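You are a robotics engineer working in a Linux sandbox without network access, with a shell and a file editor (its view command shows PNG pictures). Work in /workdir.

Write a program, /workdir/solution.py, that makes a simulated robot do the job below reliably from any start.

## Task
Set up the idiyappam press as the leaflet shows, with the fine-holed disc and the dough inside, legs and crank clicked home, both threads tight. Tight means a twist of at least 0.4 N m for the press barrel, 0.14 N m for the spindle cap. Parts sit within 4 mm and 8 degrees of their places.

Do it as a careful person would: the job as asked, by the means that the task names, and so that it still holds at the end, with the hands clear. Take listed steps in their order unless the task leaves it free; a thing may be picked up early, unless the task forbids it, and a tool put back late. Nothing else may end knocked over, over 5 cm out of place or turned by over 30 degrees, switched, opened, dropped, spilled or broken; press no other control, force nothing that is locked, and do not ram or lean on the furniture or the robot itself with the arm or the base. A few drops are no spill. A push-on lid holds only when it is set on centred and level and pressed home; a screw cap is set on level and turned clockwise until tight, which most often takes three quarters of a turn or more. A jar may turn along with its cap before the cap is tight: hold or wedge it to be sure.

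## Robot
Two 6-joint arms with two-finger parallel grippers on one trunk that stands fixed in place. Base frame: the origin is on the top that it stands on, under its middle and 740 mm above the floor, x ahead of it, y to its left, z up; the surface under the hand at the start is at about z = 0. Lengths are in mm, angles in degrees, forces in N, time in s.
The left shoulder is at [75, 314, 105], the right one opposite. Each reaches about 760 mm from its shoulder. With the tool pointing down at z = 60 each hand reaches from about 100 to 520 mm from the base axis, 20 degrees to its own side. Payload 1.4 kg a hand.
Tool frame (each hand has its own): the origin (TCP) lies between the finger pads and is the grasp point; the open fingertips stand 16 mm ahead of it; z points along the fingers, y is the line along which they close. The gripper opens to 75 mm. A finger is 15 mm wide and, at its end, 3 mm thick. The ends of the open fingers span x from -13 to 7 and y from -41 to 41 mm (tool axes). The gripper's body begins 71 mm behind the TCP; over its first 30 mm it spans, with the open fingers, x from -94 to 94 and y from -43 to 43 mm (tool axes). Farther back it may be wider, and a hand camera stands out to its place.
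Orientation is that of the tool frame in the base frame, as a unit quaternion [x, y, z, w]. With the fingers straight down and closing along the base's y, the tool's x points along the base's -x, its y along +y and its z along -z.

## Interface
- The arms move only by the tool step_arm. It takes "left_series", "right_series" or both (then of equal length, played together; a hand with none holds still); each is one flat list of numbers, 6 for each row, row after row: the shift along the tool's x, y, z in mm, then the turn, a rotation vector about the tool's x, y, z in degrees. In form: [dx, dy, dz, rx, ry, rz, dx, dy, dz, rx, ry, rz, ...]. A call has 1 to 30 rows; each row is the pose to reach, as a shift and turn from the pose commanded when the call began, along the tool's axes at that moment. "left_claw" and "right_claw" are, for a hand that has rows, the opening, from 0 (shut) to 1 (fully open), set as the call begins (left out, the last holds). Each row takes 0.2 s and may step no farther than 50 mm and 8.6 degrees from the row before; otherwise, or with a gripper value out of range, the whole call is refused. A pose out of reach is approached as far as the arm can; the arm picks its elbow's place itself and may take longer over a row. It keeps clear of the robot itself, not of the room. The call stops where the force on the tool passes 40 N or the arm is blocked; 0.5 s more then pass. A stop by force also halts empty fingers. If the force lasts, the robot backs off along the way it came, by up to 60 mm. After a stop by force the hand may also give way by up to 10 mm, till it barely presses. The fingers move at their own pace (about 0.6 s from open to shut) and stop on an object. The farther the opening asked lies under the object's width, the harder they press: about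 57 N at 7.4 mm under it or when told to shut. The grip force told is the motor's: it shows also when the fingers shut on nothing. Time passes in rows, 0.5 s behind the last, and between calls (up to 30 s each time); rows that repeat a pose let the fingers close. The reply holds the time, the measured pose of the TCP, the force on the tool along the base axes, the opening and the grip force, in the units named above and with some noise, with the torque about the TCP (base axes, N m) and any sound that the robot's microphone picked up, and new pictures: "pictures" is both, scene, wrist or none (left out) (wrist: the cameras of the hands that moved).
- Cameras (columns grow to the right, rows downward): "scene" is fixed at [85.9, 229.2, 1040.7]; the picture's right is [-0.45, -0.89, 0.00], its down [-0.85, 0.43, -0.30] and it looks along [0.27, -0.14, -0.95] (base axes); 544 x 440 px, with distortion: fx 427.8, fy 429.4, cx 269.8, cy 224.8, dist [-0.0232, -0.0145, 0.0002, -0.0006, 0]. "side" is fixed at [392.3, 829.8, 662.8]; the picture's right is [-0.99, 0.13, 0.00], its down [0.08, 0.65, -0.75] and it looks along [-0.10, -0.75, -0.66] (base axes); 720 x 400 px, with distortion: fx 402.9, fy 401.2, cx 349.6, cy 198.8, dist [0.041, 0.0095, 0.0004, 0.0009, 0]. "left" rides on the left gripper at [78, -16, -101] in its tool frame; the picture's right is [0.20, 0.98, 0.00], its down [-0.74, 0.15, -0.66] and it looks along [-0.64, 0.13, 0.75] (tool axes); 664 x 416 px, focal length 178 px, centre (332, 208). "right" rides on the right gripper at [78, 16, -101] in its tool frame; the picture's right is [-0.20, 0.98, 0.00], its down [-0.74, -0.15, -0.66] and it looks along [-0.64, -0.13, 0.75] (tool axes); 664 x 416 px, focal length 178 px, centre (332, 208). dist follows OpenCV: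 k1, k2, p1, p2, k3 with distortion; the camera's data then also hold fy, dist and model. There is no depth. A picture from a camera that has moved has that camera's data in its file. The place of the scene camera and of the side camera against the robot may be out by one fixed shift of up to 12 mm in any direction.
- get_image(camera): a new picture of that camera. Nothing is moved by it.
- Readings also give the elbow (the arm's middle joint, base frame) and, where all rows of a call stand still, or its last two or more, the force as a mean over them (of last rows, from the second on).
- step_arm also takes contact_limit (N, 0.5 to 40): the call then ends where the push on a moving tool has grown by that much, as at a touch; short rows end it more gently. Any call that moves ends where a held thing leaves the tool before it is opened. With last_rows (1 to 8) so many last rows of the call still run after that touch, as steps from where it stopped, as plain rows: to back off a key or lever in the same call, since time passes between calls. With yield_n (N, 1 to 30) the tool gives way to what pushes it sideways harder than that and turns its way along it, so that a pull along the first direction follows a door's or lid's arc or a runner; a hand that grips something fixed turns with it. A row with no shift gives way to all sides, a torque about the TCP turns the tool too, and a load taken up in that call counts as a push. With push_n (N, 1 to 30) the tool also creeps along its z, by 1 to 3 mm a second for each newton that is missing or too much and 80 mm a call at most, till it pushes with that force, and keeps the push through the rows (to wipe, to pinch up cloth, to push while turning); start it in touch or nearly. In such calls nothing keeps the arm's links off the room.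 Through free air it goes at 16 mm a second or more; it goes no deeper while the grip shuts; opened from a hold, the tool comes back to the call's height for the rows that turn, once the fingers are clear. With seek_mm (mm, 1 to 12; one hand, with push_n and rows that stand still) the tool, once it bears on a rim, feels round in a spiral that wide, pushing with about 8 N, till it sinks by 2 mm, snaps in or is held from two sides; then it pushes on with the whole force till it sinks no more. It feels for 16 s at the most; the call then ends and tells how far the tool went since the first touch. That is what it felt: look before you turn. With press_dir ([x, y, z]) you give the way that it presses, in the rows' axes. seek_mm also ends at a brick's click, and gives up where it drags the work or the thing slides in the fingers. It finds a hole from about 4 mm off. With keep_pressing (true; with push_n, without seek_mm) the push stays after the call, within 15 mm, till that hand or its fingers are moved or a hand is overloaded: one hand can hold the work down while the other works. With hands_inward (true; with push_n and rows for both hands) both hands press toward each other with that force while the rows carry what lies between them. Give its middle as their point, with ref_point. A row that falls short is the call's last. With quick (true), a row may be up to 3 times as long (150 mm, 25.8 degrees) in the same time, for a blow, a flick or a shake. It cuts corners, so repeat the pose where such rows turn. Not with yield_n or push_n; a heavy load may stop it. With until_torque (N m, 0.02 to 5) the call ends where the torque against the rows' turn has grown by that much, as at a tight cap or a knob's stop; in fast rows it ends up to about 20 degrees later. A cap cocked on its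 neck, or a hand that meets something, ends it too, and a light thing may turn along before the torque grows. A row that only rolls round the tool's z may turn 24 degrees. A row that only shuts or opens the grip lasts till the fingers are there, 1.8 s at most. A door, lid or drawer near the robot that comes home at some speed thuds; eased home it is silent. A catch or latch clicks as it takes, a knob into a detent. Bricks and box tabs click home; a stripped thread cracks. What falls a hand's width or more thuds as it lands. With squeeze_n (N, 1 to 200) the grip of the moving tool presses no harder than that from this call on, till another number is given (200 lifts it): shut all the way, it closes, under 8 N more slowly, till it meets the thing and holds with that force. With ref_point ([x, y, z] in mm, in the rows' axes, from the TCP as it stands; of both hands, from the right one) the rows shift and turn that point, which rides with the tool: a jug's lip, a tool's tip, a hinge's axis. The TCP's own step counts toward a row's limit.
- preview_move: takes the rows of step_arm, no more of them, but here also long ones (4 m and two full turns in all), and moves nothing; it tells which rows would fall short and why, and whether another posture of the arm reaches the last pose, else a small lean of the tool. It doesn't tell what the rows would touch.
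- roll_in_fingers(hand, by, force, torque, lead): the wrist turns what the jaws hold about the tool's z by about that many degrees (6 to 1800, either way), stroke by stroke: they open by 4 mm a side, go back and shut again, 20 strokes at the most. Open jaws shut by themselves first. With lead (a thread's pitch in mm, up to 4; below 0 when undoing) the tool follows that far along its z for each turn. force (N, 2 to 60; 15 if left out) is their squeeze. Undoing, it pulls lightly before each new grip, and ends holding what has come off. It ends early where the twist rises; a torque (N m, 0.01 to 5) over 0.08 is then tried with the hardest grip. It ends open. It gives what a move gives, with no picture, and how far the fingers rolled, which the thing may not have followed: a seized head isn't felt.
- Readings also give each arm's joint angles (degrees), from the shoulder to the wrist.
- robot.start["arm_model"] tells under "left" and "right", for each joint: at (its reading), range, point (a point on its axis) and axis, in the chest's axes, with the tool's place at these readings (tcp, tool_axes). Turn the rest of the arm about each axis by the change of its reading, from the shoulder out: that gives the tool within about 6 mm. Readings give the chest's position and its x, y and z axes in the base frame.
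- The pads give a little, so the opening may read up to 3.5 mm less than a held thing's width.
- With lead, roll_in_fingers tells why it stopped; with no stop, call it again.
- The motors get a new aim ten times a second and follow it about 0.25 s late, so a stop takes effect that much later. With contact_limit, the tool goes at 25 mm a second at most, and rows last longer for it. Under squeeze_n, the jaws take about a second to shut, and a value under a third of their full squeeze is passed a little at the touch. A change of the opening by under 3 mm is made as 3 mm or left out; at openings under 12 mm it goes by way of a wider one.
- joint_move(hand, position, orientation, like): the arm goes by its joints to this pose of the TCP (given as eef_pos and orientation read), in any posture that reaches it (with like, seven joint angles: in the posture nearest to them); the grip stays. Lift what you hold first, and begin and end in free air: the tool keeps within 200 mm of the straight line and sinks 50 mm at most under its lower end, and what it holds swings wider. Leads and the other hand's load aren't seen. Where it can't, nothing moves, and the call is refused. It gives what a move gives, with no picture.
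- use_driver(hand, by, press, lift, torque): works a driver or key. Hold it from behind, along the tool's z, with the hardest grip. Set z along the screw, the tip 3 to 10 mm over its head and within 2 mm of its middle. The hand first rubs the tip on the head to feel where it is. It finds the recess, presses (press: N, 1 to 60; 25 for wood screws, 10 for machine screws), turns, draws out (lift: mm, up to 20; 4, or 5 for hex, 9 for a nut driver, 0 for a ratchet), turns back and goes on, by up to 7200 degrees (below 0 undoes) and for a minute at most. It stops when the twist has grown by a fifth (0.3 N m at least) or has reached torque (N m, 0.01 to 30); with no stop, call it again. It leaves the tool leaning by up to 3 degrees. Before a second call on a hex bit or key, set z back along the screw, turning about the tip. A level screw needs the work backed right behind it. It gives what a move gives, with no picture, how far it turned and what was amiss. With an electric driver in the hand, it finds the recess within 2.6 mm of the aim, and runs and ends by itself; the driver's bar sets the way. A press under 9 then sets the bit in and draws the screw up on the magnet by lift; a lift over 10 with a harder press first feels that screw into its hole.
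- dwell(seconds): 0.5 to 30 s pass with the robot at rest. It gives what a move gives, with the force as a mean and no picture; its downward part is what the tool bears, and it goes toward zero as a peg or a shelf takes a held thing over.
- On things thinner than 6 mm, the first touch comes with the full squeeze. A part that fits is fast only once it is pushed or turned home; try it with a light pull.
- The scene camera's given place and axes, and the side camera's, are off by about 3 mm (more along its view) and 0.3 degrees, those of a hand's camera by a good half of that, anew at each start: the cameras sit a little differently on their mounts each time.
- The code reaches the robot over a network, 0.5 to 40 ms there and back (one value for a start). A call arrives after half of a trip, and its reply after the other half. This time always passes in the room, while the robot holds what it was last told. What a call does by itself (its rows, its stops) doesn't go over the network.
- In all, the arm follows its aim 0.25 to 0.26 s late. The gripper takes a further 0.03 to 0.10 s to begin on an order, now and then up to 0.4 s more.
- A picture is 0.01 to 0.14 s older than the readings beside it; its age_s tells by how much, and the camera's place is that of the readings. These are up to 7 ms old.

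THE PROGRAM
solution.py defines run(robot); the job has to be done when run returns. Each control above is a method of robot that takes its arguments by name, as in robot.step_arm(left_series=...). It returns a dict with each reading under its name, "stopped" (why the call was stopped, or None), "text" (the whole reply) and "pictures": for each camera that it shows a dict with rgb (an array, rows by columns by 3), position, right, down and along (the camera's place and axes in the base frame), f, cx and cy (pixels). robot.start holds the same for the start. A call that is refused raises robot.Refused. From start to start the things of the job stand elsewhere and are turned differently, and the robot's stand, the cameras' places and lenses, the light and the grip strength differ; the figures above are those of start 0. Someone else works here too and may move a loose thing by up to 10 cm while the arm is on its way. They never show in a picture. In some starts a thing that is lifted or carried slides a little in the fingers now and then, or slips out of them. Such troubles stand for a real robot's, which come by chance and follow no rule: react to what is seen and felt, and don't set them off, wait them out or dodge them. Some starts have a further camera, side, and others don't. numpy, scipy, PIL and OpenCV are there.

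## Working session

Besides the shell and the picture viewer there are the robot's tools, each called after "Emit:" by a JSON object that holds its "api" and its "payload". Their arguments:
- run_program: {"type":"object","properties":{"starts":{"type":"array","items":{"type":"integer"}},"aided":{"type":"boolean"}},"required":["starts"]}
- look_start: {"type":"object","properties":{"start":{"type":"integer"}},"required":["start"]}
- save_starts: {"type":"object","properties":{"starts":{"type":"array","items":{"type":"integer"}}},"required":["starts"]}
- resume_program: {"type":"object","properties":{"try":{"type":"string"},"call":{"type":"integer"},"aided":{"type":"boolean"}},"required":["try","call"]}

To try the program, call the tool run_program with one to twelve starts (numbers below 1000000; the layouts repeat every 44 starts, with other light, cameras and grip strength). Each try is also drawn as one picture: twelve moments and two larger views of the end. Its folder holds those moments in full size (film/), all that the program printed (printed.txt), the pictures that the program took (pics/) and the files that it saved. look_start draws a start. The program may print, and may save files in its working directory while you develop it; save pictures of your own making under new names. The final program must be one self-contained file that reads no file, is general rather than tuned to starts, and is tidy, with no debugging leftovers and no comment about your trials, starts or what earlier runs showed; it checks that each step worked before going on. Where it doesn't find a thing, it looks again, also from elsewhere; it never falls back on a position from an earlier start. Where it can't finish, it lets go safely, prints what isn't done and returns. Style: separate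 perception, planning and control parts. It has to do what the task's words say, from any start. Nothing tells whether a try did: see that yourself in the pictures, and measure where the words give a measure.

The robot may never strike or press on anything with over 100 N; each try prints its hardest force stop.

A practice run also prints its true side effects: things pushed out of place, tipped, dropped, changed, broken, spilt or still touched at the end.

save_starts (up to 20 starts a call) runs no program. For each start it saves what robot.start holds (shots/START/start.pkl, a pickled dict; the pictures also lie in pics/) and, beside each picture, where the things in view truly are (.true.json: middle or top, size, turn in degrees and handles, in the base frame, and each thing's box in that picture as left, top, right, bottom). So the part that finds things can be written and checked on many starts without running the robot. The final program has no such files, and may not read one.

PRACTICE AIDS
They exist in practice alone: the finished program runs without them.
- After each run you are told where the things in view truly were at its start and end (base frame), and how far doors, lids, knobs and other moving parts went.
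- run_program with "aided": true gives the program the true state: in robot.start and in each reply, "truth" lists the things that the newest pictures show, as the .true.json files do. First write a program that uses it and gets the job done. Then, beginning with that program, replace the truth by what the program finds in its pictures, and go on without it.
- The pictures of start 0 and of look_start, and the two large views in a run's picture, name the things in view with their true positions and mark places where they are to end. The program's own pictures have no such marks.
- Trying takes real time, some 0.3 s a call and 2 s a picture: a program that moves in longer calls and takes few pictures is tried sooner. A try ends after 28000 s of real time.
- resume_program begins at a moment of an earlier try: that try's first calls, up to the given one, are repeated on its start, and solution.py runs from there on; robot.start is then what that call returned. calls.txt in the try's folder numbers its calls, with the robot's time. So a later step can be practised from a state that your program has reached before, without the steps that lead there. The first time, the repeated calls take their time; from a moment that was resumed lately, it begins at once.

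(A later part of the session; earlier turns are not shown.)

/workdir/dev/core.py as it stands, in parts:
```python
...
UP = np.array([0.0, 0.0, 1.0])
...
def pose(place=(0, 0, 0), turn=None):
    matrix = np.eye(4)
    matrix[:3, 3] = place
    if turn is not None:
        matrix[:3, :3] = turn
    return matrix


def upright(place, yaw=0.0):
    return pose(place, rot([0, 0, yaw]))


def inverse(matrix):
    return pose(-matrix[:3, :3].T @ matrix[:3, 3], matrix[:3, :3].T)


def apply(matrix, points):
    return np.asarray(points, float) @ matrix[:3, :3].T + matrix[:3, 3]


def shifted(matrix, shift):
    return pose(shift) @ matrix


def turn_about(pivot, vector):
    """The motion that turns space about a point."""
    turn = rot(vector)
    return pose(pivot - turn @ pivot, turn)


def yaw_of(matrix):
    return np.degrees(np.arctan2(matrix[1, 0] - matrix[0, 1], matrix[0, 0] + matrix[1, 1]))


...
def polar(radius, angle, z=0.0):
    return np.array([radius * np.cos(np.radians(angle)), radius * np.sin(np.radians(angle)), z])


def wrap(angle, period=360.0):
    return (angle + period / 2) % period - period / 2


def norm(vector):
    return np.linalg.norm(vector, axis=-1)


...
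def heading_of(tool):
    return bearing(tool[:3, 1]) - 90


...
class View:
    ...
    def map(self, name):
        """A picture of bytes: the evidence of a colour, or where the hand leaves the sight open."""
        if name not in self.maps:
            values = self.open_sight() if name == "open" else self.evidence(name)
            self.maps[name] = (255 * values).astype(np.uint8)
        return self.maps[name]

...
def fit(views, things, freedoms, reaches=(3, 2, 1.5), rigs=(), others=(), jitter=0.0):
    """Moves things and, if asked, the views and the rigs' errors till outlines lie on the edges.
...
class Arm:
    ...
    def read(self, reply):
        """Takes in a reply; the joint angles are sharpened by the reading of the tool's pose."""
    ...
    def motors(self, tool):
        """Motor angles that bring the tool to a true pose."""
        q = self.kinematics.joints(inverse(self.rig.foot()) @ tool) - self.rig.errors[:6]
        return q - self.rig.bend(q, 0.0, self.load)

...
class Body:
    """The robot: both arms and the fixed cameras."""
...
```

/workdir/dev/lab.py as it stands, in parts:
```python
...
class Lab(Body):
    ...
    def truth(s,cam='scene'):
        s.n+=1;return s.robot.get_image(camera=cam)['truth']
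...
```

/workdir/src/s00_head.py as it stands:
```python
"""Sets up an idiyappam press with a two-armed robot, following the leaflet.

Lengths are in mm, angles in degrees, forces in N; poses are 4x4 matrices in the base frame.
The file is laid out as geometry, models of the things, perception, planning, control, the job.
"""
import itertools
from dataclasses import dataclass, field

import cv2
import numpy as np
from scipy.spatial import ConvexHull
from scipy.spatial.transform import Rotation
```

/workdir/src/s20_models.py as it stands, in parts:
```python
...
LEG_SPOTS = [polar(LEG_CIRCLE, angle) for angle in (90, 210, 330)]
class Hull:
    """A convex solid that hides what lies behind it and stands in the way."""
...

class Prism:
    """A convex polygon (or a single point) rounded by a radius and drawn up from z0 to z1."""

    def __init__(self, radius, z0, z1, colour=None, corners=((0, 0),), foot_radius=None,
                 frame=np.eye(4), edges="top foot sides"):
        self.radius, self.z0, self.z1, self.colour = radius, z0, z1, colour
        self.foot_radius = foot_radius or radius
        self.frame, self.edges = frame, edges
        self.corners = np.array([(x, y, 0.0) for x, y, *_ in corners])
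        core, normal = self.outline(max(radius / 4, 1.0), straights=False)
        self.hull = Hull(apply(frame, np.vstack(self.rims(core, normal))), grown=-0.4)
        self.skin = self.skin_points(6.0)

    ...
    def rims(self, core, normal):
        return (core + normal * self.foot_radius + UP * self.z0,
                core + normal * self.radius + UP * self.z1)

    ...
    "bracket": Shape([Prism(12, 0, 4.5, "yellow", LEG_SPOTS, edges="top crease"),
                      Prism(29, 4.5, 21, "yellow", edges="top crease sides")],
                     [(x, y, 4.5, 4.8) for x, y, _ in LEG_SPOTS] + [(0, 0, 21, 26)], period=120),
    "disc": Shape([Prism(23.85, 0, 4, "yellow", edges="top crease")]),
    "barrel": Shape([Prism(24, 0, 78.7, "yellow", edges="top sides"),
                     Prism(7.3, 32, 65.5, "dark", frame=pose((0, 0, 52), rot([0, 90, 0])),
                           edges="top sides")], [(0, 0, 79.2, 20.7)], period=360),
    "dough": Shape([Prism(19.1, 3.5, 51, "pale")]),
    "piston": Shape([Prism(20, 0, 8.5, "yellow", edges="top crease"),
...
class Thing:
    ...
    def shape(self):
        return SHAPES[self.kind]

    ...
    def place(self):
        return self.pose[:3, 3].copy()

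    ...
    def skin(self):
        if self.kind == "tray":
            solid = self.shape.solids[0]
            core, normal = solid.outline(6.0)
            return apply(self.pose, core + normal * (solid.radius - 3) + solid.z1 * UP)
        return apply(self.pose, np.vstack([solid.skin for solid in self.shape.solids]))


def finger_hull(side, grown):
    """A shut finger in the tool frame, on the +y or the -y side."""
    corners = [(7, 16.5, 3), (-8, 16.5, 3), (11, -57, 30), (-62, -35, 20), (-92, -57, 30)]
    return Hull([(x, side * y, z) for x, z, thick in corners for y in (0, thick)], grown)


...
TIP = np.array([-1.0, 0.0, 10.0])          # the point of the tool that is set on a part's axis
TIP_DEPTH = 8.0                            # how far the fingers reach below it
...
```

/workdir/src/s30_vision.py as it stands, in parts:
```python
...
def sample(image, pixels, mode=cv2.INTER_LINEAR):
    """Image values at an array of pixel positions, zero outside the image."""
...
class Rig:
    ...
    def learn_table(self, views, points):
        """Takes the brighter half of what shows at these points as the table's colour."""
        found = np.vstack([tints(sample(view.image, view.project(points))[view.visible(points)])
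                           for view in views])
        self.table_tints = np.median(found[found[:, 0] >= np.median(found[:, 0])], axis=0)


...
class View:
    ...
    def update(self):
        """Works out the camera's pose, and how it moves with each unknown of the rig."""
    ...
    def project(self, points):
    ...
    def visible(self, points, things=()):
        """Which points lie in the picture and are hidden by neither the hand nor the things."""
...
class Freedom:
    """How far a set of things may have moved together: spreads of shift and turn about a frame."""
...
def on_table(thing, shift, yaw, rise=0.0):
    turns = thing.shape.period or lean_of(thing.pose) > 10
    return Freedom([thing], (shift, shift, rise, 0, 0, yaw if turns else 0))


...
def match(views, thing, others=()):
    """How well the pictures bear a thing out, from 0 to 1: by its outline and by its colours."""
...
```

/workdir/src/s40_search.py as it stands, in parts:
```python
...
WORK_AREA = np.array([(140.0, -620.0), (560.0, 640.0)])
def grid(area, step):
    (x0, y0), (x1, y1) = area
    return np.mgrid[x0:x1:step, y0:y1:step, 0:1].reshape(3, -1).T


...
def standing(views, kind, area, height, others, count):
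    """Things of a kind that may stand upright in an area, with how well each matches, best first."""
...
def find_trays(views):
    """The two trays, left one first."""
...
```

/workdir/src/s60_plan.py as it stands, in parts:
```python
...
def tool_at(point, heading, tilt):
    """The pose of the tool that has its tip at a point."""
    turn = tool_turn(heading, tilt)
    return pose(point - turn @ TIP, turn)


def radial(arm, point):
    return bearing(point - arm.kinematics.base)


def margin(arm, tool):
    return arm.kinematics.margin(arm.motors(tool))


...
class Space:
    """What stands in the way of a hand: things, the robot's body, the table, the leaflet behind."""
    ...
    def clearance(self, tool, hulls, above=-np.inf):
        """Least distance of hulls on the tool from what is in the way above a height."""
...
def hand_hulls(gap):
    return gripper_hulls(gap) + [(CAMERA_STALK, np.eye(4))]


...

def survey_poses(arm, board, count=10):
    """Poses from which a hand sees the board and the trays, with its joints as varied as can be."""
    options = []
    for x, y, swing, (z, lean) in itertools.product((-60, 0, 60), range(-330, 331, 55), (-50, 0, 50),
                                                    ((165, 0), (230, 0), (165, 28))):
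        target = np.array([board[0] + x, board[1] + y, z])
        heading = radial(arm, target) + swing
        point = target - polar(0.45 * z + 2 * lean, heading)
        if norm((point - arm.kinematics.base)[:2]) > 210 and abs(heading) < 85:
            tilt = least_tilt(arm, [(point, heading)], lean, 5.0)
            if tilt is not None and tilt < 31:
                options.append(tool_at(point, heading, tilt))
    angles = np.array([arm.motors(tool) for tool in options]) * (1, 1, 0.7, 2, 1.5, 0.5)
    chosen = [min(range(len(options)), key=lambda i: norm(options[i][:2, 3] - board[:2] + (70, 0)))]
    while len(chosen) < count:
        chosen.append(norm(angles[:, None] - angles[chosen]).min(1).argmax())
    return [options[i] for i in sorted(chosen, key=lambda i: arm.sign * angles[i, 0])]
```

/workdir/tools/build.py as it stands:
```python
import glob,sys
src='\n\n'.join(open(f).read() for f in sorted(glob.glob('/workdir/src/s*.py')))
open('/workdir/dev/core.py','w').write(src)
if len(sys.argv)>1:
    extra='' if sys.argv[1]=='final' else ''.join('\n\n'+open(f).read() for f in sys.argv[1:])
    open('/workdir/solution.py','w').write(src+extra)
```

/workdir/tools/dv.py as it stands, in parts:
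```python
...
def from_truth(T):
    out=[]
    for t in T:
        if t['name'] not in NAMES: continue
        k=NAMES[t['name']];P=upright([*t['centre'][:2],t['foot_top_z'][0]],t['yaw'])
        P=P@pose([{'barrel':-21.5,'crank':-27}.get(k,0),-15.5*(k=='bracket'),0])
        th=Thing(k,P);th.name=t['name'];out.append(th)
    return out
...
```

View /workdir/tmp/a.png

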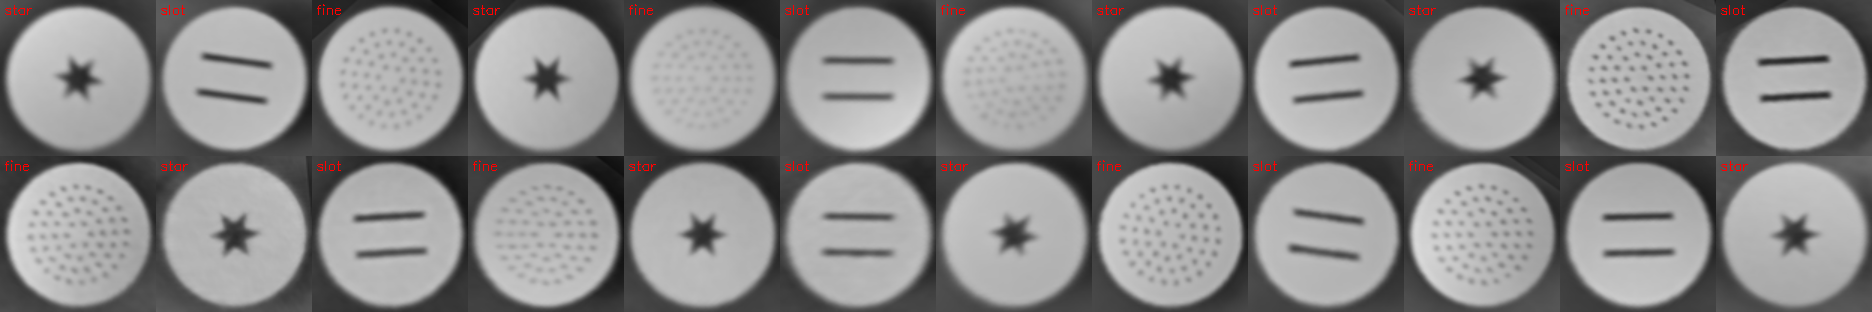

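```bash
cd /workdir; export OMP_NUM_THREADS=1; python - <<'E'
p='/workdir/src/s20_models.py';s=open(p).read()
s=s.replace('''class Prism:
''','''class Cup(Hull):
    """A round solid with a bore, into which one can look from above."""

    def __init__(self, corners, grown, bore):
        super().__init__(corners, grown)
        self.bore, self.top = bore, self.corners[:, 2].max()

    def hides(self, eye, points):
        share = (eye[2] - self.top) / np.maximum(eye[2] - points[:, 2:], 1e-6)
        through = ((norm((eye + share * (points - eye))[:, :2]) < self.bore - 0.5)
                   & (norm(points[:, :2]) < self.bore) & (eye[2] > self.top))
        return super().hides(eye, points) & ~through


class Prism:
''')
s=s.replace('''                 frame=np.eye(4), edges="top foot sides"):''','''                 frame=np.eye(4), edges="top foot sides", bore=None):''')
s=s.replace('''        self.hull = Hull(apply(frame, np.vstack(self.rims(core, normal))), grown=-0.4)
''','''        rims = apply(frame, np.vstack(self.rims(core, normal)))
        self.hull = Cup(rims, -0.4, bore) if bore else Hull(rims, -0.4)
''')
s=s.replace('''Prism(29, 4.5, 21, "yellow", edges="top crease sides")''','''Prism(29, 4.5, 21, "yellow", edges="top crease sides", bore=26)''')
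s=s.replace('''Prism(24, 0, 78.7, "yellow", edges="top sides")''','''Prism(24, 0, 78.7, "yellow", edges="top sides", bore=20.7)''')
s=s.replace('''Prism(19.1, 3.5, 51, "pale")''','''Prism(19.1, 3.5, 51, "pale")''')
s=s.replace('''def finger_hull''','''@dataclass(frozen=True)
class Handling:
    """How a part is gripped, and the heights of its foot over the table as it goes in."""

    height: float              # of the tool's tip over the foot
    width: float               # between the shut fingers
    opening: float             # of the fingers as they come
    parting: float             # of the fingers as they leave
    mass: float                # kg
    entry: float               # where it first meets the press
    let_go: float              # where the fingers part
    home: float                # where it ends
    push: float = 0.0          # the most that it is pushed with
    squeeze: float = 200.0
    offset: float = 0.0        # of the grip from the axis
    flare: float = 0.0         # of the wall that is gripped


HANDLING = {
    "leg": Handling(68, 13, 40, 36, 0.10, 20, 7, 7, push=22),
    "dish": Handling(14, 2.8, 25, 14, 0.06, 101, 20, 20, push=3, offset=48, flare=9),
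    "bracket": Handling(16, 57.3, 75, 75, 0.40, 101, 90, 90, push=8),
    "disc": Handling(8, 45.8, 62, 58, 0.05, 111, 113, 95),
    "barrel": Handling(72, 47, 68, 68, 0.30, 111, 105, 99, push=8),
    "dough": Handling(46, 34, 55, 48, 0.07, 179, 145, 99, squeeze=4),
    "piston": Handling(19, 12, 30, 20, 0.13, 179, 157, 153),
    "cap": Handling(11.5, 57.3, 75, 75, 0.20, 179, 175, 169, push=8),
    "crank": Handling(13, 20.5, 42, 40, 0.06, 239, 227, 227, push=24),
}


def finger_hull''')
open(p,'w').write(s)

p='/workdir/src/s40_search.py';s=open(p).read()
s+='''

def coarseness(views, disc, others):
    """How dark the darkest patch on a disc's face is: fine holes leave hardly any."""
    spots = np.mgrid[-26:26, -26:26, 4:5].reshape(3, -1).T
    face, points = norm(spots[:, :2]) < 20, apply(disc.pose, spots)
    depths = []
    for view in sorted(views, key=lambda view: norm(view.eye - disc.place) ** 2 / view.eye[2]):
        if len(depths) < 3 and view.visible(points[face], set(others) - {disc}).all():
            light = sample(view.image, view.project(points))[:, :2].mean(1)
            light = cv2.GaussianBlur(light.reshape(52, 52), (0, 0), 1.0).ravel()[face]
            depths.append(1 - light.min() / np.median(light))
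    return np.mean(depths) if depths else 1.0
'''
open(p,'w').write(s)
E
cat > src/s50_bench.py <<'E'
# ======================================================================================
# Perception: what is known of the table, and keeping it up to date
# ======================================================================================

class Setback(Exception):
    """Something did not go as meant; the step has to be looked at and tried again."""


KIT = (("bracket", 1, 4), ("dish", 1, 4), ("barrel", 1, 4), ("cap", 1, 4), ("disc", 3, 14),
       ("piston", 1, 4), ("dough", 1, 4), ("crank", 1, 4), ("leg", 3, 7))    # kind, number, foot height
FOUND = 0.4                # match over several views from which a thing counts as found
SEEN = 0.3                 # match in one view from which a thing counts as still there
FINE_HOLES = 0.26          # coarseness below which a disc is the fine-holed one


class Bench:
    """The trays, the press as far as it is built (the board first), and the loose parts."""

    def __init__(self, scene):
        scene.rig.learn_table([scene], grid(WORK_AREA, 20.0))
        quality, board = standing([scene], "board", WORK_AREA, 0, [], 3)[0]
        if quality < FOUND:
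            raise Setback("the board is not in sight")
        self.trays, self.press, self.loose, self.spares = find_trays([scene]), [board], [], []
        fit([scene], self.things, [on_table(thing, 5, 2) for thing in self.things], (3, 2), [scene.rig])

    @property
    def board(self):
        return self.press[0]

    @property
    def things(self):
        return self.trays + self.press + self.loose + self.spares

    def without(self, *things):
        return [thing for thing in self.things if thing not in things]

    def extent(self, border):
        points = np.vstack([thing.skin()[:, :2] for thing in (*self.trays, self.board)])
        return np.array([points.min(0) - border, points.max(0) + border])

    def calibrate(self, rig, views, scene):
        """Finds a first estimate of an arm's errors from the outlines of the trays and the board."""
        table = grid(WORK_AREA, 20.0)
        rig.learn_table(views, table[sample(scene.map("pale"), scene.project(table)) > 128])
        marks = self.trays + [self.board]
        guesses = np.random.default_rng(0).normal(size=(6, 18)) * rig.spread * 0.7
        for rig.errors in [np.zeros(18), *guesses]:
            for view in views:
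                view.jitter[:] = 0
                view.update()
            fit(views, marks, [], (30, 20, 12), [rig], jitter=0.3)
            fit(views, marks, [], (8, 5, 3), [rig], jitter=1.0)
            if np.mean([match(views, mark) for mark in marks]) > FOUND:
                return
        raise Setback("a hand's pictures do not agree with the scene camera's")

    def adjust(self, views, reaches):
        """Fits all things and all rigs to all views at once."""
        fit(views, self.things, [on_table(thing, 4, 2) for thing in self.things], reaches,
            list({view.rig: None for view in views}), jitter=1.0)

    def find_kit(self, views):
        for kind, number, height in KIT:
            for quality, thing in standing(views, kind, self.extent(20), height, self.things, number + 2):
                taken = [other for other in self.loose if other.kind == kind]
                if quality > FOUND and len(taken) < number and all(
                        norm(other.place - thing.place) > 15 for other in taken):
                    self.loose.append(thing)
        self.spares = [thing for thing in self.loose
                       if thing.kind == "disc" and coarseness(views, thing, self.things) > FINE_HOLES]
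        self.loose = [thing for thing in self.loose if thing not in self.spares]

    def landmarks(self, view, subjects):
        return [thing for thing in self.without(*subjects)
                if thing.kind == "tray" or norm((thing.place - view.eye)[:2]) < 300]

    def sight(self, views, subjects, freedom, held=()):
        """Refits some things and, by what stands around, the views; tells how well they match."""
        fit(views, subjects + self.landmarks(views[-1], subjects), [freedom], (4, 2.5, 1.5),
            others=held, jitter=3.0)
        return max(match(views[-1:], thing, [*self.things, *held]) for thing in subjects)

    def sight_part(self, views, part):
        return self.sight(views, [part], on_table(part, 2.0, 3.0, 0.3))

    def sight_press(self, views, held=()):
        return self.sight(views, self.press, Freedom(self.press, (1.5, 1.5, 0, 0, 0, 2.0)), held)

    def sight_fitted(self, views, part):
        """Checks a part just set into the press; gives its match, and a copy that is where it shows."""
        self.sight_press(views, [part])
        copy = Thing(part.kind, part.pose)
        spread = (2, 2, 2, 2, 2, 4 * bool(part.shape.period))
        fit(views, [copy], [Freedom([copy], spread)], (4, 2.5, 1.5), others=self.press)
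        return match(views, copy, self.press), copy


def sight_held(view, part, grip, others):
    """Refits a part in the fingers; gives its match and its pose in the tool's frame."""
    part.pose = view.tool @ grip
    frame = upright(apply(view.tool, TIP), heading_of(view.tool))
    spread = (1.5, 0.7, 3, 3, 3, 2) if part.kind == "dish" else (0.6, 0.3, 3, 0.5, 2, 0.5)
    fit([view], [part], [Freedom([part], spread, frame)], (5, 3, 2, 1.5))
    return match([view], part, others), inverse(view.tool) @ part.pose
E
python - <<'E'
p='/workdir/src/s60_plan.py';s=open(p).read()
s=s.replace('''def survey_poses(arm, board, count=10):''','''def survey_poses(arm, space, board, count=10):''')
s=s.replace('''            if tilt is not None and tilt < 31:
                options.append(tool_at(point, heading, tilt))''','''            tool = tool_at(point, heading, tilt or 0.0)
            if (tilt is not None and tilt < 31 and arm.motors(tool)[2] > -52
                    and space.clearance(tool, hand_hulls(75)) > 28):
                options.append(tool)''')
s+='''

HOVER = 45.0               # over a part before it is taken
ABOVE_ENTRY = 15.0         # over the press before a part goes in
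STROKE = 96.0              # of the hand as it screws


@dataclass(frozen=True)
class Grasp:
    """Which arm takes an upright part, and how."""

    arm: object
    kind: str
    heading: float
    tilt: float
    side: int = 1

    def tool(self, foot, turned=0.0):
        """The tool's pose when the part's foot is at a place and the part is turned by an angle."""
        how, heading = HANDLING[self.kind], self.heading + turned
        point = foot + polar(self.side * how.offset, heading + 90, how.height)
        return (turn_about(point, polar(-self.side * how.flare, heading))
                @ tool_at(point, heading, self.tilt))


def effort(arm, space, tool, gap, rise, push=0.0):
    """How awkward it is to come down by a height to a pose and to push there; inf if impossible."""
    low, high = arm.motors(tool), arm.motors(shifted(tool, rise * UP))
    lead = arm.lead(low, TIP, -push * UP)
    spare = min(arm.kinematics.margin(q) for q in (low, high, low + lead))
    if spare < 2.5:
        return np.inf
    fingertips = apply(tool, TIP)[2] - TIP_DEPTH
    room = min(space.clearance(shifted(tool, height * UP), hand_hulls(gap), fingertips + 1)
               for height in np.linspace(0, rise, 3))
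    if room < 2:
        return np.inf
    return (2 * max(0, 12 - room) + 0.08 * abs(low[5]) + 0.4 * max(0, -40 - low[2])
            + max(0, 6 - spare) + 2 * max(0, abs(lead).max() - 15))


def headings(arm, place):
    return radial(arm, place) + np.arange(-90, 91, 15)


def obstacles(bench, part):
    """What the hand must miss as it takes a part: all else, and what juts out of the part."""
    space = Space(bench.without(part), bench.extent(0)[1, 0])
    if part.kind == "crank":
        space.points = np.vstack([space.points, apply(part.pose, part.shape.solids[0].skin)])
    return space


def lift_of(bench, part):
    """How far a part has to be lifted straight up to be free."""
    inside = norm((part.place - bench.board.place)[:2]) < 80
    return max(HOVER, inside * (HANDLING[part.kind].entry + ABOVE_ENTRY - part.place[2]))


def plan_transfer(arms, bench, part, goal):
    """The best grasp for taking a part to a goal, and the angle that it is turned by on the way."""
    how, space, lift = HANDLING[part.kind], obstacles(bench, part), lift_of(bench, part)
    foot = goal[:3, 3] * (1, 1, 0) + how.let_go * UP
    rise, period = how.entry + ABOVE_ENTRY - how.let_go, part.shape.period
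    best = np.inf, None, None
    for tilt, arm, side in itertools.product(range(4, 60, 3), arms, (1, -1)[:1 + bool(how.offset)]):
        if tilt >= best[0]:
            break

        @functools.cache
        def placing(heading):
            tool = Grasp(arm, part.kind, heading, tilt, side).tool(foot)
            return effort(arm, space, tool, how.parting, rise, how.push)

        for heading in headings(arm, part.place):
            grasp = Grasp(arm, part.kind, heading, tilt, side)
            cost = tilt + effort(arm, space, grasp.tool(part.place), how.opening, lift)
            if cost >= best[0]:
                continue
            ends = []
            if period:
                turn = yaw_of(goal) - yaw_of(part.pose)
                ends += [(wrap(heading + turn + k), 0) for k in np.arange(0, 360, period)]
            if part.kind != "bracket":
                ends += [(end, 10 * bool(period)) for end in headings(arm, foot)]
            for end, penalty in ends:
                if cost + penalty + placing(end) < best[0]:
                    best = cost + penalty + placing(end), grasp, wrap(end - heading)
    if best[1] is None:
        raise Setback(f"no arm can bring the {part.kind} to its place")
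    return best[1:]


def plan_regrip(arms, bench, part, push, stroke=0.0):
    """The best grasp for pushing a part of the press, or for turning it by a stroke."""
    how, space = HANDLING[part.kind], obstacles(bench, part)
    best = np.inf, None
    for tilt, arm in itertools.product(range(4, 60, 3), arms):
        if tilt >= best[0]:
            break
        for heading in headings(arm, part.place) + stroke / 2:
            grasp = Grasp(arm, part.kind, heading, tilt)
            cost = tilt + max(effort(arm, space, grasp.tool(part.place, turned), how.opening, rise, push)
                              for turned, rise in ((0, 25), (-stroke / 2, 0), (-stroke - 12, 0)))
            best = min(best, (cost, grasp), key=lambda entry: entry[0])
    if best[1] is None:
        raise Setback(f"no arm can get hold of the {part.kind}")
    return best[1]
'''
open(p,'w').write(s)
p='/workdir/src/s00_head.py';s=open(p).read()
s=s.replace("import itertools","import functools\nimport itertools")
open(p,'w').write(s)
E
python tools/build.py; cat > tmp/pl.py <<'E'
import sys; sys.path.insert(0,'/workdir/tools')
from dv import *
import truth
class F: pass
for s in map(int,sys.argv[1:]):
    f=F();f.start=pickle.load(open(f'shots/{s}/start.pkl','rb'));b=Body(f);arms=list(b.arms.values());T=from_truth(truth.things(s))
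    B=Bench.__new__(Bench);B.trays=[t for t in T if t.kind=='tray'];B.press=[t for t in T if t.kind=='board'];B.spares=[t for t in T if t.name[:4] in('star','slot')];B.loose=[t for t in T if t not in B.trays+B.press+B.spares]
    out=[];t0=time.time()
    for i,k in enumerate(['leg']*3+['dish','bracket','disc','barrel','dough','piston','cap','crank']):
        c=[t for t in B.loose if t.kind==k]
        if not c: continue
        p=c[0];goal=B.board.pose@pose((LEG_SPOTS[i] if i<3 else 0)+HANDLING[k].home*UP)
        try:
            g,turn=plan_transfer(arms,B,p,goal);out.append(f'{k[:3]} {g.arm.name[0]}{g.tilt}/{g.heading-radial(g.arm,p.place):.0f}/{g.heading+turn-radial(g.arm,goal[:3,3]):.0f}'+('*' if p.shape.period and abs(wrap(yaw_of(p.pose)+turn-yaw_of(goal),p.shape.period))>1 else ''))
        except Setback as e: out.append(k+' NONE')
        p.pose=goal;B.loose.remove(p);B.press.append(p)
        if k in('barrel','cap','crank'):
            g=plan_regrip(arms,B,p,{'barrel':17,'cap':8,'crank':24}[k],96*(k!='crank'));out.append(f'({g.arm.name[0]}{g.tilt})')
    print(s,B.board.place[:2],*out,round(time.time()-t0))
E
python tmp/pl.py 0 1 2 3 4 5 6 7 8 9 > tmp/o1 & python tmp/pl.py 10 11 12 13 14 15 16 17 18 19 > tmp/o2; wait; cat tmp/o1 tmp/o2
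```

```text
0 [360.  74.] leg l7/-15/0 leg l4/0/-0 leg l4/0/-0 dis l4/-15/-75 bra l4/-45/4 dis l16/0/0 bar r28/15/3 (l22) dou l25/15/0 piston NONE cap r28/0/0 (l25) cra l37/0/-15 (l34) 7
1 [365. 161.] leg l13/0/-0 leg l10/-15/-0 leg l7/0/0 dis l4/15/15 bra l4/-30/12 dis l4/0/-0 bar l19/15/-4 (l19) dou l22/0/-0 piston NONE cap l34/15/0 (l22) cra l31/45/7 (l31) 6
2 [331. 168.] leg l13/-15/-0 leg l10/0/-0 leg l7/0/0 dis l4/15/15 bra l4/-30/2 dis l4/0/-0 bar l13/15/-11 (l16) dou l22/0/0 piston NONE cap l28/15/0 (l19) cra l31/45/0 (l31) 6
3 [344. -40.] leg l16/0/-0 leg l7/0/0 leg l13/0/-0 dis l4/15/45 bra l13/-15/6 dis r7/-45/-0 bar r16/30/0 (r25) dou r25/-15/0 piston NONE cap r19/0/0 (r25) cra r31/0/0* (l37) 7
4 [297. 121.] leg l7/0/0 leg l4/0/0 leg l4/0/0 dis l4/15/30 bra l4/45/-10 dis l4/0/0 bar l16/0/-7 (l16) dou l22/15/-0 piston NONE cap l31/15/-0 (l19) cra l31/15/-10 (l34) 6
5 [ 328. -125.] leg l28/0/-0 leg l10/0/0 leg l22/0/0 dis l4/-15/-75 bra r7/0/27 dis r4/0/0 bar r13/45/-7 (r16) dou r22/0/0 piston NONE cap r16/0/-0 (r19) cra r31/90/10 (r34) 6
6 [271. 129.] leg l4/0/-0 leg l4/-15/0 leg l4/0/-0 dis l4/15/30 bra l4/-45/5 dis l7/0/-0 bar l13/15/-3 (l16) dou l22/15/0 piston NONE cap r28/0/0 (l19) cra l31/30/-5 (l34) 6
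7 [357. 170.] leg l13/-15/-0 leg l10/0/0 leg l7/0/0 dis l4/15/15 bra l4/-30/2 dis l4/0/-0 bar l19/0/-11 (l16) dou l22/0/-0 piston NONE cap l31/15/-0 (l19) cra l31/30/-0 (l31) 7
8 [364.  67.] leg l7/-15/-0 leg l4/0/-0 leg l4/0/0 dis l4/15/15 bra l7/-15/10 dis r19/0/-0 bar r28/30/-3 (l22) dou l25/15/0 piston NONE cap r28/0/0 (l25) cra l43/0/-34 (l34) 8
9 [ 311. -114.] leg l22/0/-0 leg l7/0/-0 leg l22/0/0 dis l4/15/60 bra r4/-30/2 dis r4/0/0 bar r13/15/-10 (r16) dou r22/0/0 piston NONE cap r13/0/0 (r19) cra r31/0/0* (r34) 7
10 [ 323. -145.] leg l28/0/-0 leg l10/0/0 leg l28/0/0 dis l13/15/45 bra r4/-30/3 dis r4/0/-0 bar r13/15/-12 (r16) dou r22/0/-0 piston NONE cap r13/0/0 (r19) cra r34/30/-26 (r34) 7
11 [308. 152.] leg l13/0/-0 leg l10/0/0 leg l4/0/0 dis l4/15/15 bra l4/-45/10 dis l4/0/0 bar l19/0/-11 (l16) dou l22/30/0 piston NONE cap l34/15/-0 (l19) cra l34/30/-0 (l31) 7
12 [ 319. -146.] leg l28/0/0 leg l10/0/0 leg l28/0/0 dis r4/-90/-30 bra r4/0/27 dis r4/0/-0 bar r13/30/1 (r16) dou r22/0/-0 piston NONE cap r13/0/0 (r19) cra r34/30/-29 (r34) 7
13 [ 309. -125.] leg l25/0/0 leg l7/0/-0 leg l25/0/-0 dis l4/15/60 bra r4/0/23 dis r4/0/0 bar r13/30/-3 (r16) dou r22/0/0 piston NONE cap r13/0/-0 (r19) cra r31/-15/-0* (r34) 6
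14 [332.  94.] leg l10/-15/0 leg l7/0/-0 leg l7/0/0 dis l4/15/15 bra l4/-15/11 dis l16/0/-0 bar r28/30/-4 (l19) dou l22/0/-0 piston NONE cap r28/0/-0 (l22) cra l40/0/-35 (l31) 6
15 [305. 164.] leg l13/-15/0 leg l10/0/-0 leg l7/0/0 dis l4/15/30 bra l4/-30/14 dis l4/0/0 bar l19/0/2 (l16) dou l22/15/-0 piston NONE cap l31/15/0 (l19) cra l31/30/12 (l34) 6
16 [ 311. -115.] leg l25/0/-0 leg l7/0/0 leg l22/0/0 dis l4/-15/-60 bra r7/0/28 dis r4/0/0 bar r13/30/-10 (r16) dou r22/0/0 piston NONE cap r13/0/0 (r19) cra r31/0/0* (r34) 6
17 [337. 162.] leg l10/-15/0 leg l7/-15/0 leg l7/0/0 dis l4/15/30 bra l4/-30/11 dis l4/0/-0 bar l16/0/-10 (l16) dou l22/0/0 piston NONE cap l31/15/0 (l19) cra l31/15/-14 (l31) 7
18 [354. 161.] leg l13/0/0 leg l7/0/0 leg l4/0/-0 dis l4/15/30 bra l4/30/-14 dis l4/0/0 bar l19/0/1 (l16) dou l22/0/0 piston NONE cap l34/15/0 (l19) cra l31/15/-3 (l34) 7
19 [354.  89.] leg l4/0/0 leg l4/-15/0 leg l4/0/-0 dis l4/15/30 bra l4/-45/1 dis l16/0/0 bar r31/0/-14 (l19) dou l22/0/0 piston NONE cap r31/0/-0 (l22) cra l40/-15/-30 (l34) 7
```

```bash
cd /workdir; ls -la . src tools dev tmp | head -120; wc -l src/*.py
```

```text
.:
total 48
drwxr-xr-x 10 agent agent 4096 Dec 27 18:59 .
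drwxr-xr-x 22 root  root  4096 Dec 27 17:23 ..
drwxr-xr-x  3 agent agent 4096 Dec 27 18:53 dev
drwxr-xr-x  2 agent agent 4096 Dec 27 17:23 pics
drwxr-xr-x 31 agent agent 4096 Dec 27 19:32 runs
drwxr-xr-x 22 agent agent 4096 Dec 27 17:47 shots
-rw-r--r--  1 agent agent 1066 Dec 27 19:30 solution.py
drwxr-xr-x  2 agent agent 4096 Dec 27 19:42 src
drwxr-xr-x  3 agent agent 4096 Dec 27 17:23 start0
drwxr-xr-x  2 agent agent 4096 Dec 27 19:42 tmp
drwxr-xr-x  3 agent agent 4096 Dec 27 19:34 tools

dev:
total 112
drwxr-xr-x  3 agent agent  4096 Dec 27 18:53 .
drwxr-xr-x 10 agent agent  4096 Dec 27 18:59 ..
drwxr-xr-x  2 agent agent  4096 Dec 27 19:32 __pycache__
-rw-r--r--  1 agent agent  1567 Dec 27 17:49 base0.py
-rw-r--r--  1 agent agent  2755 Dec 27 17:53 base1.py
-rw-r--r--  1 agent agent  4981 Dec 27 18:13 base2.py
-rw-r--r--  1 agent agent 62854 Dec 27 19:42 core.py
-rw-r--r--  1 agent agent  1472 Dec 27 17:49 e1.py
-rw-r--r--  1 agent agent  1864 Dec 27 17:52 kin.py
-rw-r--r--  1 agent agent  8204 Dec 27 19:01 lab.py

src:
total 88
drwxr-xr-x  2 agent agent  4096 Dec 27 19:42 .
drwxr-xr-x 10 agent agent  4096 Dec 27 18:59 ..
-rw-r--r--  1 agent agent   459 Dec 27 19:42 s00_head.py
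-rw-r--r--  1 agent agent  5351 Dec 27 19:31 s10_geom.py
-rw-r--r--  1 agent agent 13327 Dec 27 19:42 s20_models.py
-rw-r--r--  1 agent agent 15767 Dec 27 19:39 s30_vision.py
-rw-r--r--  1 agent agent  4763 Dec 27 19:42 s40_search.py
-rw-r--r--  1 agent agent  5369 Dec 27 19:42 s50_bench.py
-rw-r--r--  1 agent agent 10232 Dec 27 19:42 s60_plan.py
-rw-r--r--  1 agent agent  7572 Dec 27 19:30 s70_control.py

tmp:
total 2015268
drwxr-xr-x  2 agent agent      4096 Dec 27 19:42 .
drwxr-xr-x 10 agent agent      4096 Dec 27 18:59 ..
-rw-r--r--  1 agent agent    528766 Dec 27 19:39 a.png
-rw-r--r--  1 agent agent    266711 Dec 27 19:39 a13.png
-rw-r--r--  1 agent agent    262046 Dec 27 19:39 a3.png
-rw-r--r--  1 agent agent   3002975 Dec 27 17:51 b.png
-rw-r--r--  1 agent agent      1555 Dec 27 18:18 c.py
-rw-r--r--  1 agent agent      1483 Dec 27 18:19 c2.py
-rw-r--r--  1 agent agent       732 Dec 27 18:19 c3.py
-rw-r--r--  1 agent agent      1263 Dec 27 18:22 c4.py
-rw-r--r--  1 agent agent      2418 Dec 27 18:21 c5.py
-rw-r--r--  1 agent agent       649 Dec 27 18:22 c6.py
-rw-r--r--  1 agent agent       316 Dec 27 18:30 c7.py
-rw-r--r--  1 agent agent 199019164 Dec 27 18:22 cal0.pkl
-rw-r--r--  1 agent agent 199019164 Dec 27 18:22 cal3.pkl
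-rw-r--r--  1 agent agent  69226154 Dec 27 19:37 d0.pkl
-rw-r--r--  1 agent agent  69226154 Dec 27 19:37 d1.pkl
-rw-r--r--  1 agent agent  69226154 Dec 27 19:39 d13.pkl
-rw-r--r--  1 agent agent  69226154 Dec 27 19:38 d2.pkl
-rw-r--r--  1 agent agent  69226154 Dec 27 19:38 d3.pkl
-rw-r--r--  1 agent agent  69226154 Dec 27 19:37 d5.pkl
-rw-r--r--  1 agent agent  69226154 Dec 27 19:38 d8.pkl
-rw-r--r--  1 agent agent  69226154 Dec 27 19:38 d9.pkl
-rw-r--r--  1 agent agent  69226154 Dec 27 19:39 f0.pkl
-rw-r--r--  1 agent agent  69226154 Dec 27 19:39 f1.pkl
-rw-r--r--  1 agent agent  69226154 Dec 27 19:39 f13.pkl
-rw-r--r--  1 agent agent  69226154 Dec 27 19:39 f2.pkl
-rw-r--r--  1 agent agent  69226154 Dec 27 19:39 f3.pkl
-rw-r--r--  1 agent agent  69226154 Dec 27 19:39 f5.pkl
-rw-r--r--  1 agent agent  69226154 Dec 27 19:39 f8.pkl
-rw-r--r--  1 agent agent  69226154 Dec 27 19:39 f9.pkl
-rw-r--r--  1 agent agent      2161 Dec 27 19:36 fing.py
-rw-r--r--  1 agent agent      1092 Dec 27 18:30 k.py
-rw-r--r--  1 agent agent       605 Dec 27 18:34 k2.py
-rw-r--r--  1 agent agent       987 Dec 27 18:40 k3.py
-rw-r--r--  1 agent agent      1725 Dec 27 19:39 l.py
-rw-r--r--  1 agent agent      1754 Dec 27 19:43 o1
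-rw-r--r--  1 agent agent      1764 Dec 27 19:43 o2
-rw-r--r--  1 agent agent      1394 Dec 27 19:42 pl.py
-rw-r--r--  1 agent agent  69223690 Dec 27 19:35 s0.pkl
-rw-r--r--  1 agent agent  69223690 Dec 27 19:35 s1.pkl
-rw-r--r--  1 agent agent  69223690 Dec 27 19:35 s13.pkl
-rw-r--r--  1 agent agent  69223690 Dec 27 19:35 s2.pkl
-rw-r--r--  1 agent agent  69223690 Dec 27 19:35 s3.pkl
-rw-r--r--  1 agent agent  69223690 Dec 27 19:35 s5.pkl
-rw-r--r--  1 agent agent  69223690 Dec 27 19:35 s8.pkl
-rw-r--r--  1 agent agent  69223690 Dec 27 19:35 s9.pkl
-rw-r--r--  1 agent agent       929 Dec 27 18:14 v.py

tools:
total 52
drwxr-xr-x  3 agent agent 4096 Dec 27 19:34 .
drwxr-xr-x 10 agent agent 4096 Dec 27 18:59 ..
drwxr-xr-x  2 agent agent 4096 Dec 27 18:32 __pycache__
-rw-r--r--  1 agent agent  310 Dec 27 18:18 build.py
-rw-r--r--  1 agent agent  435 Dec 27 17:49 crop.py
-rw-r--r--  1 agent agent 3582 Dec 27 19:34 dv.py
-rw-r--r--  1 agent agent 3086 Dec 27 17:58 kinfit.py
-rw-r--r--  1 agent agent 1233 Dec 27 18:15 ortho.py
-rw-r--r--  1 agent agent  525 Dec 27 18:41 pv.py
-rw-r--r--  1 agent agent 4564 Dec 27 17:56 sfm.py
-rw-r--r--  1 agent agent 3493 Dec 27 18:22 shapefit.py
-rw-r--r--  1 agent agent  298 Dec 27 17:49 truth.py
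   13 src/s00_head.py
  150 src/s10_geom.py
  265 src/s20_models.py
  306 src/s30_vision.py
  104 src/s40_search.py
  105 src/s50_bench.py
  237 src/s60_plan.py
  156 src/s70_control.py
 1336 total
```

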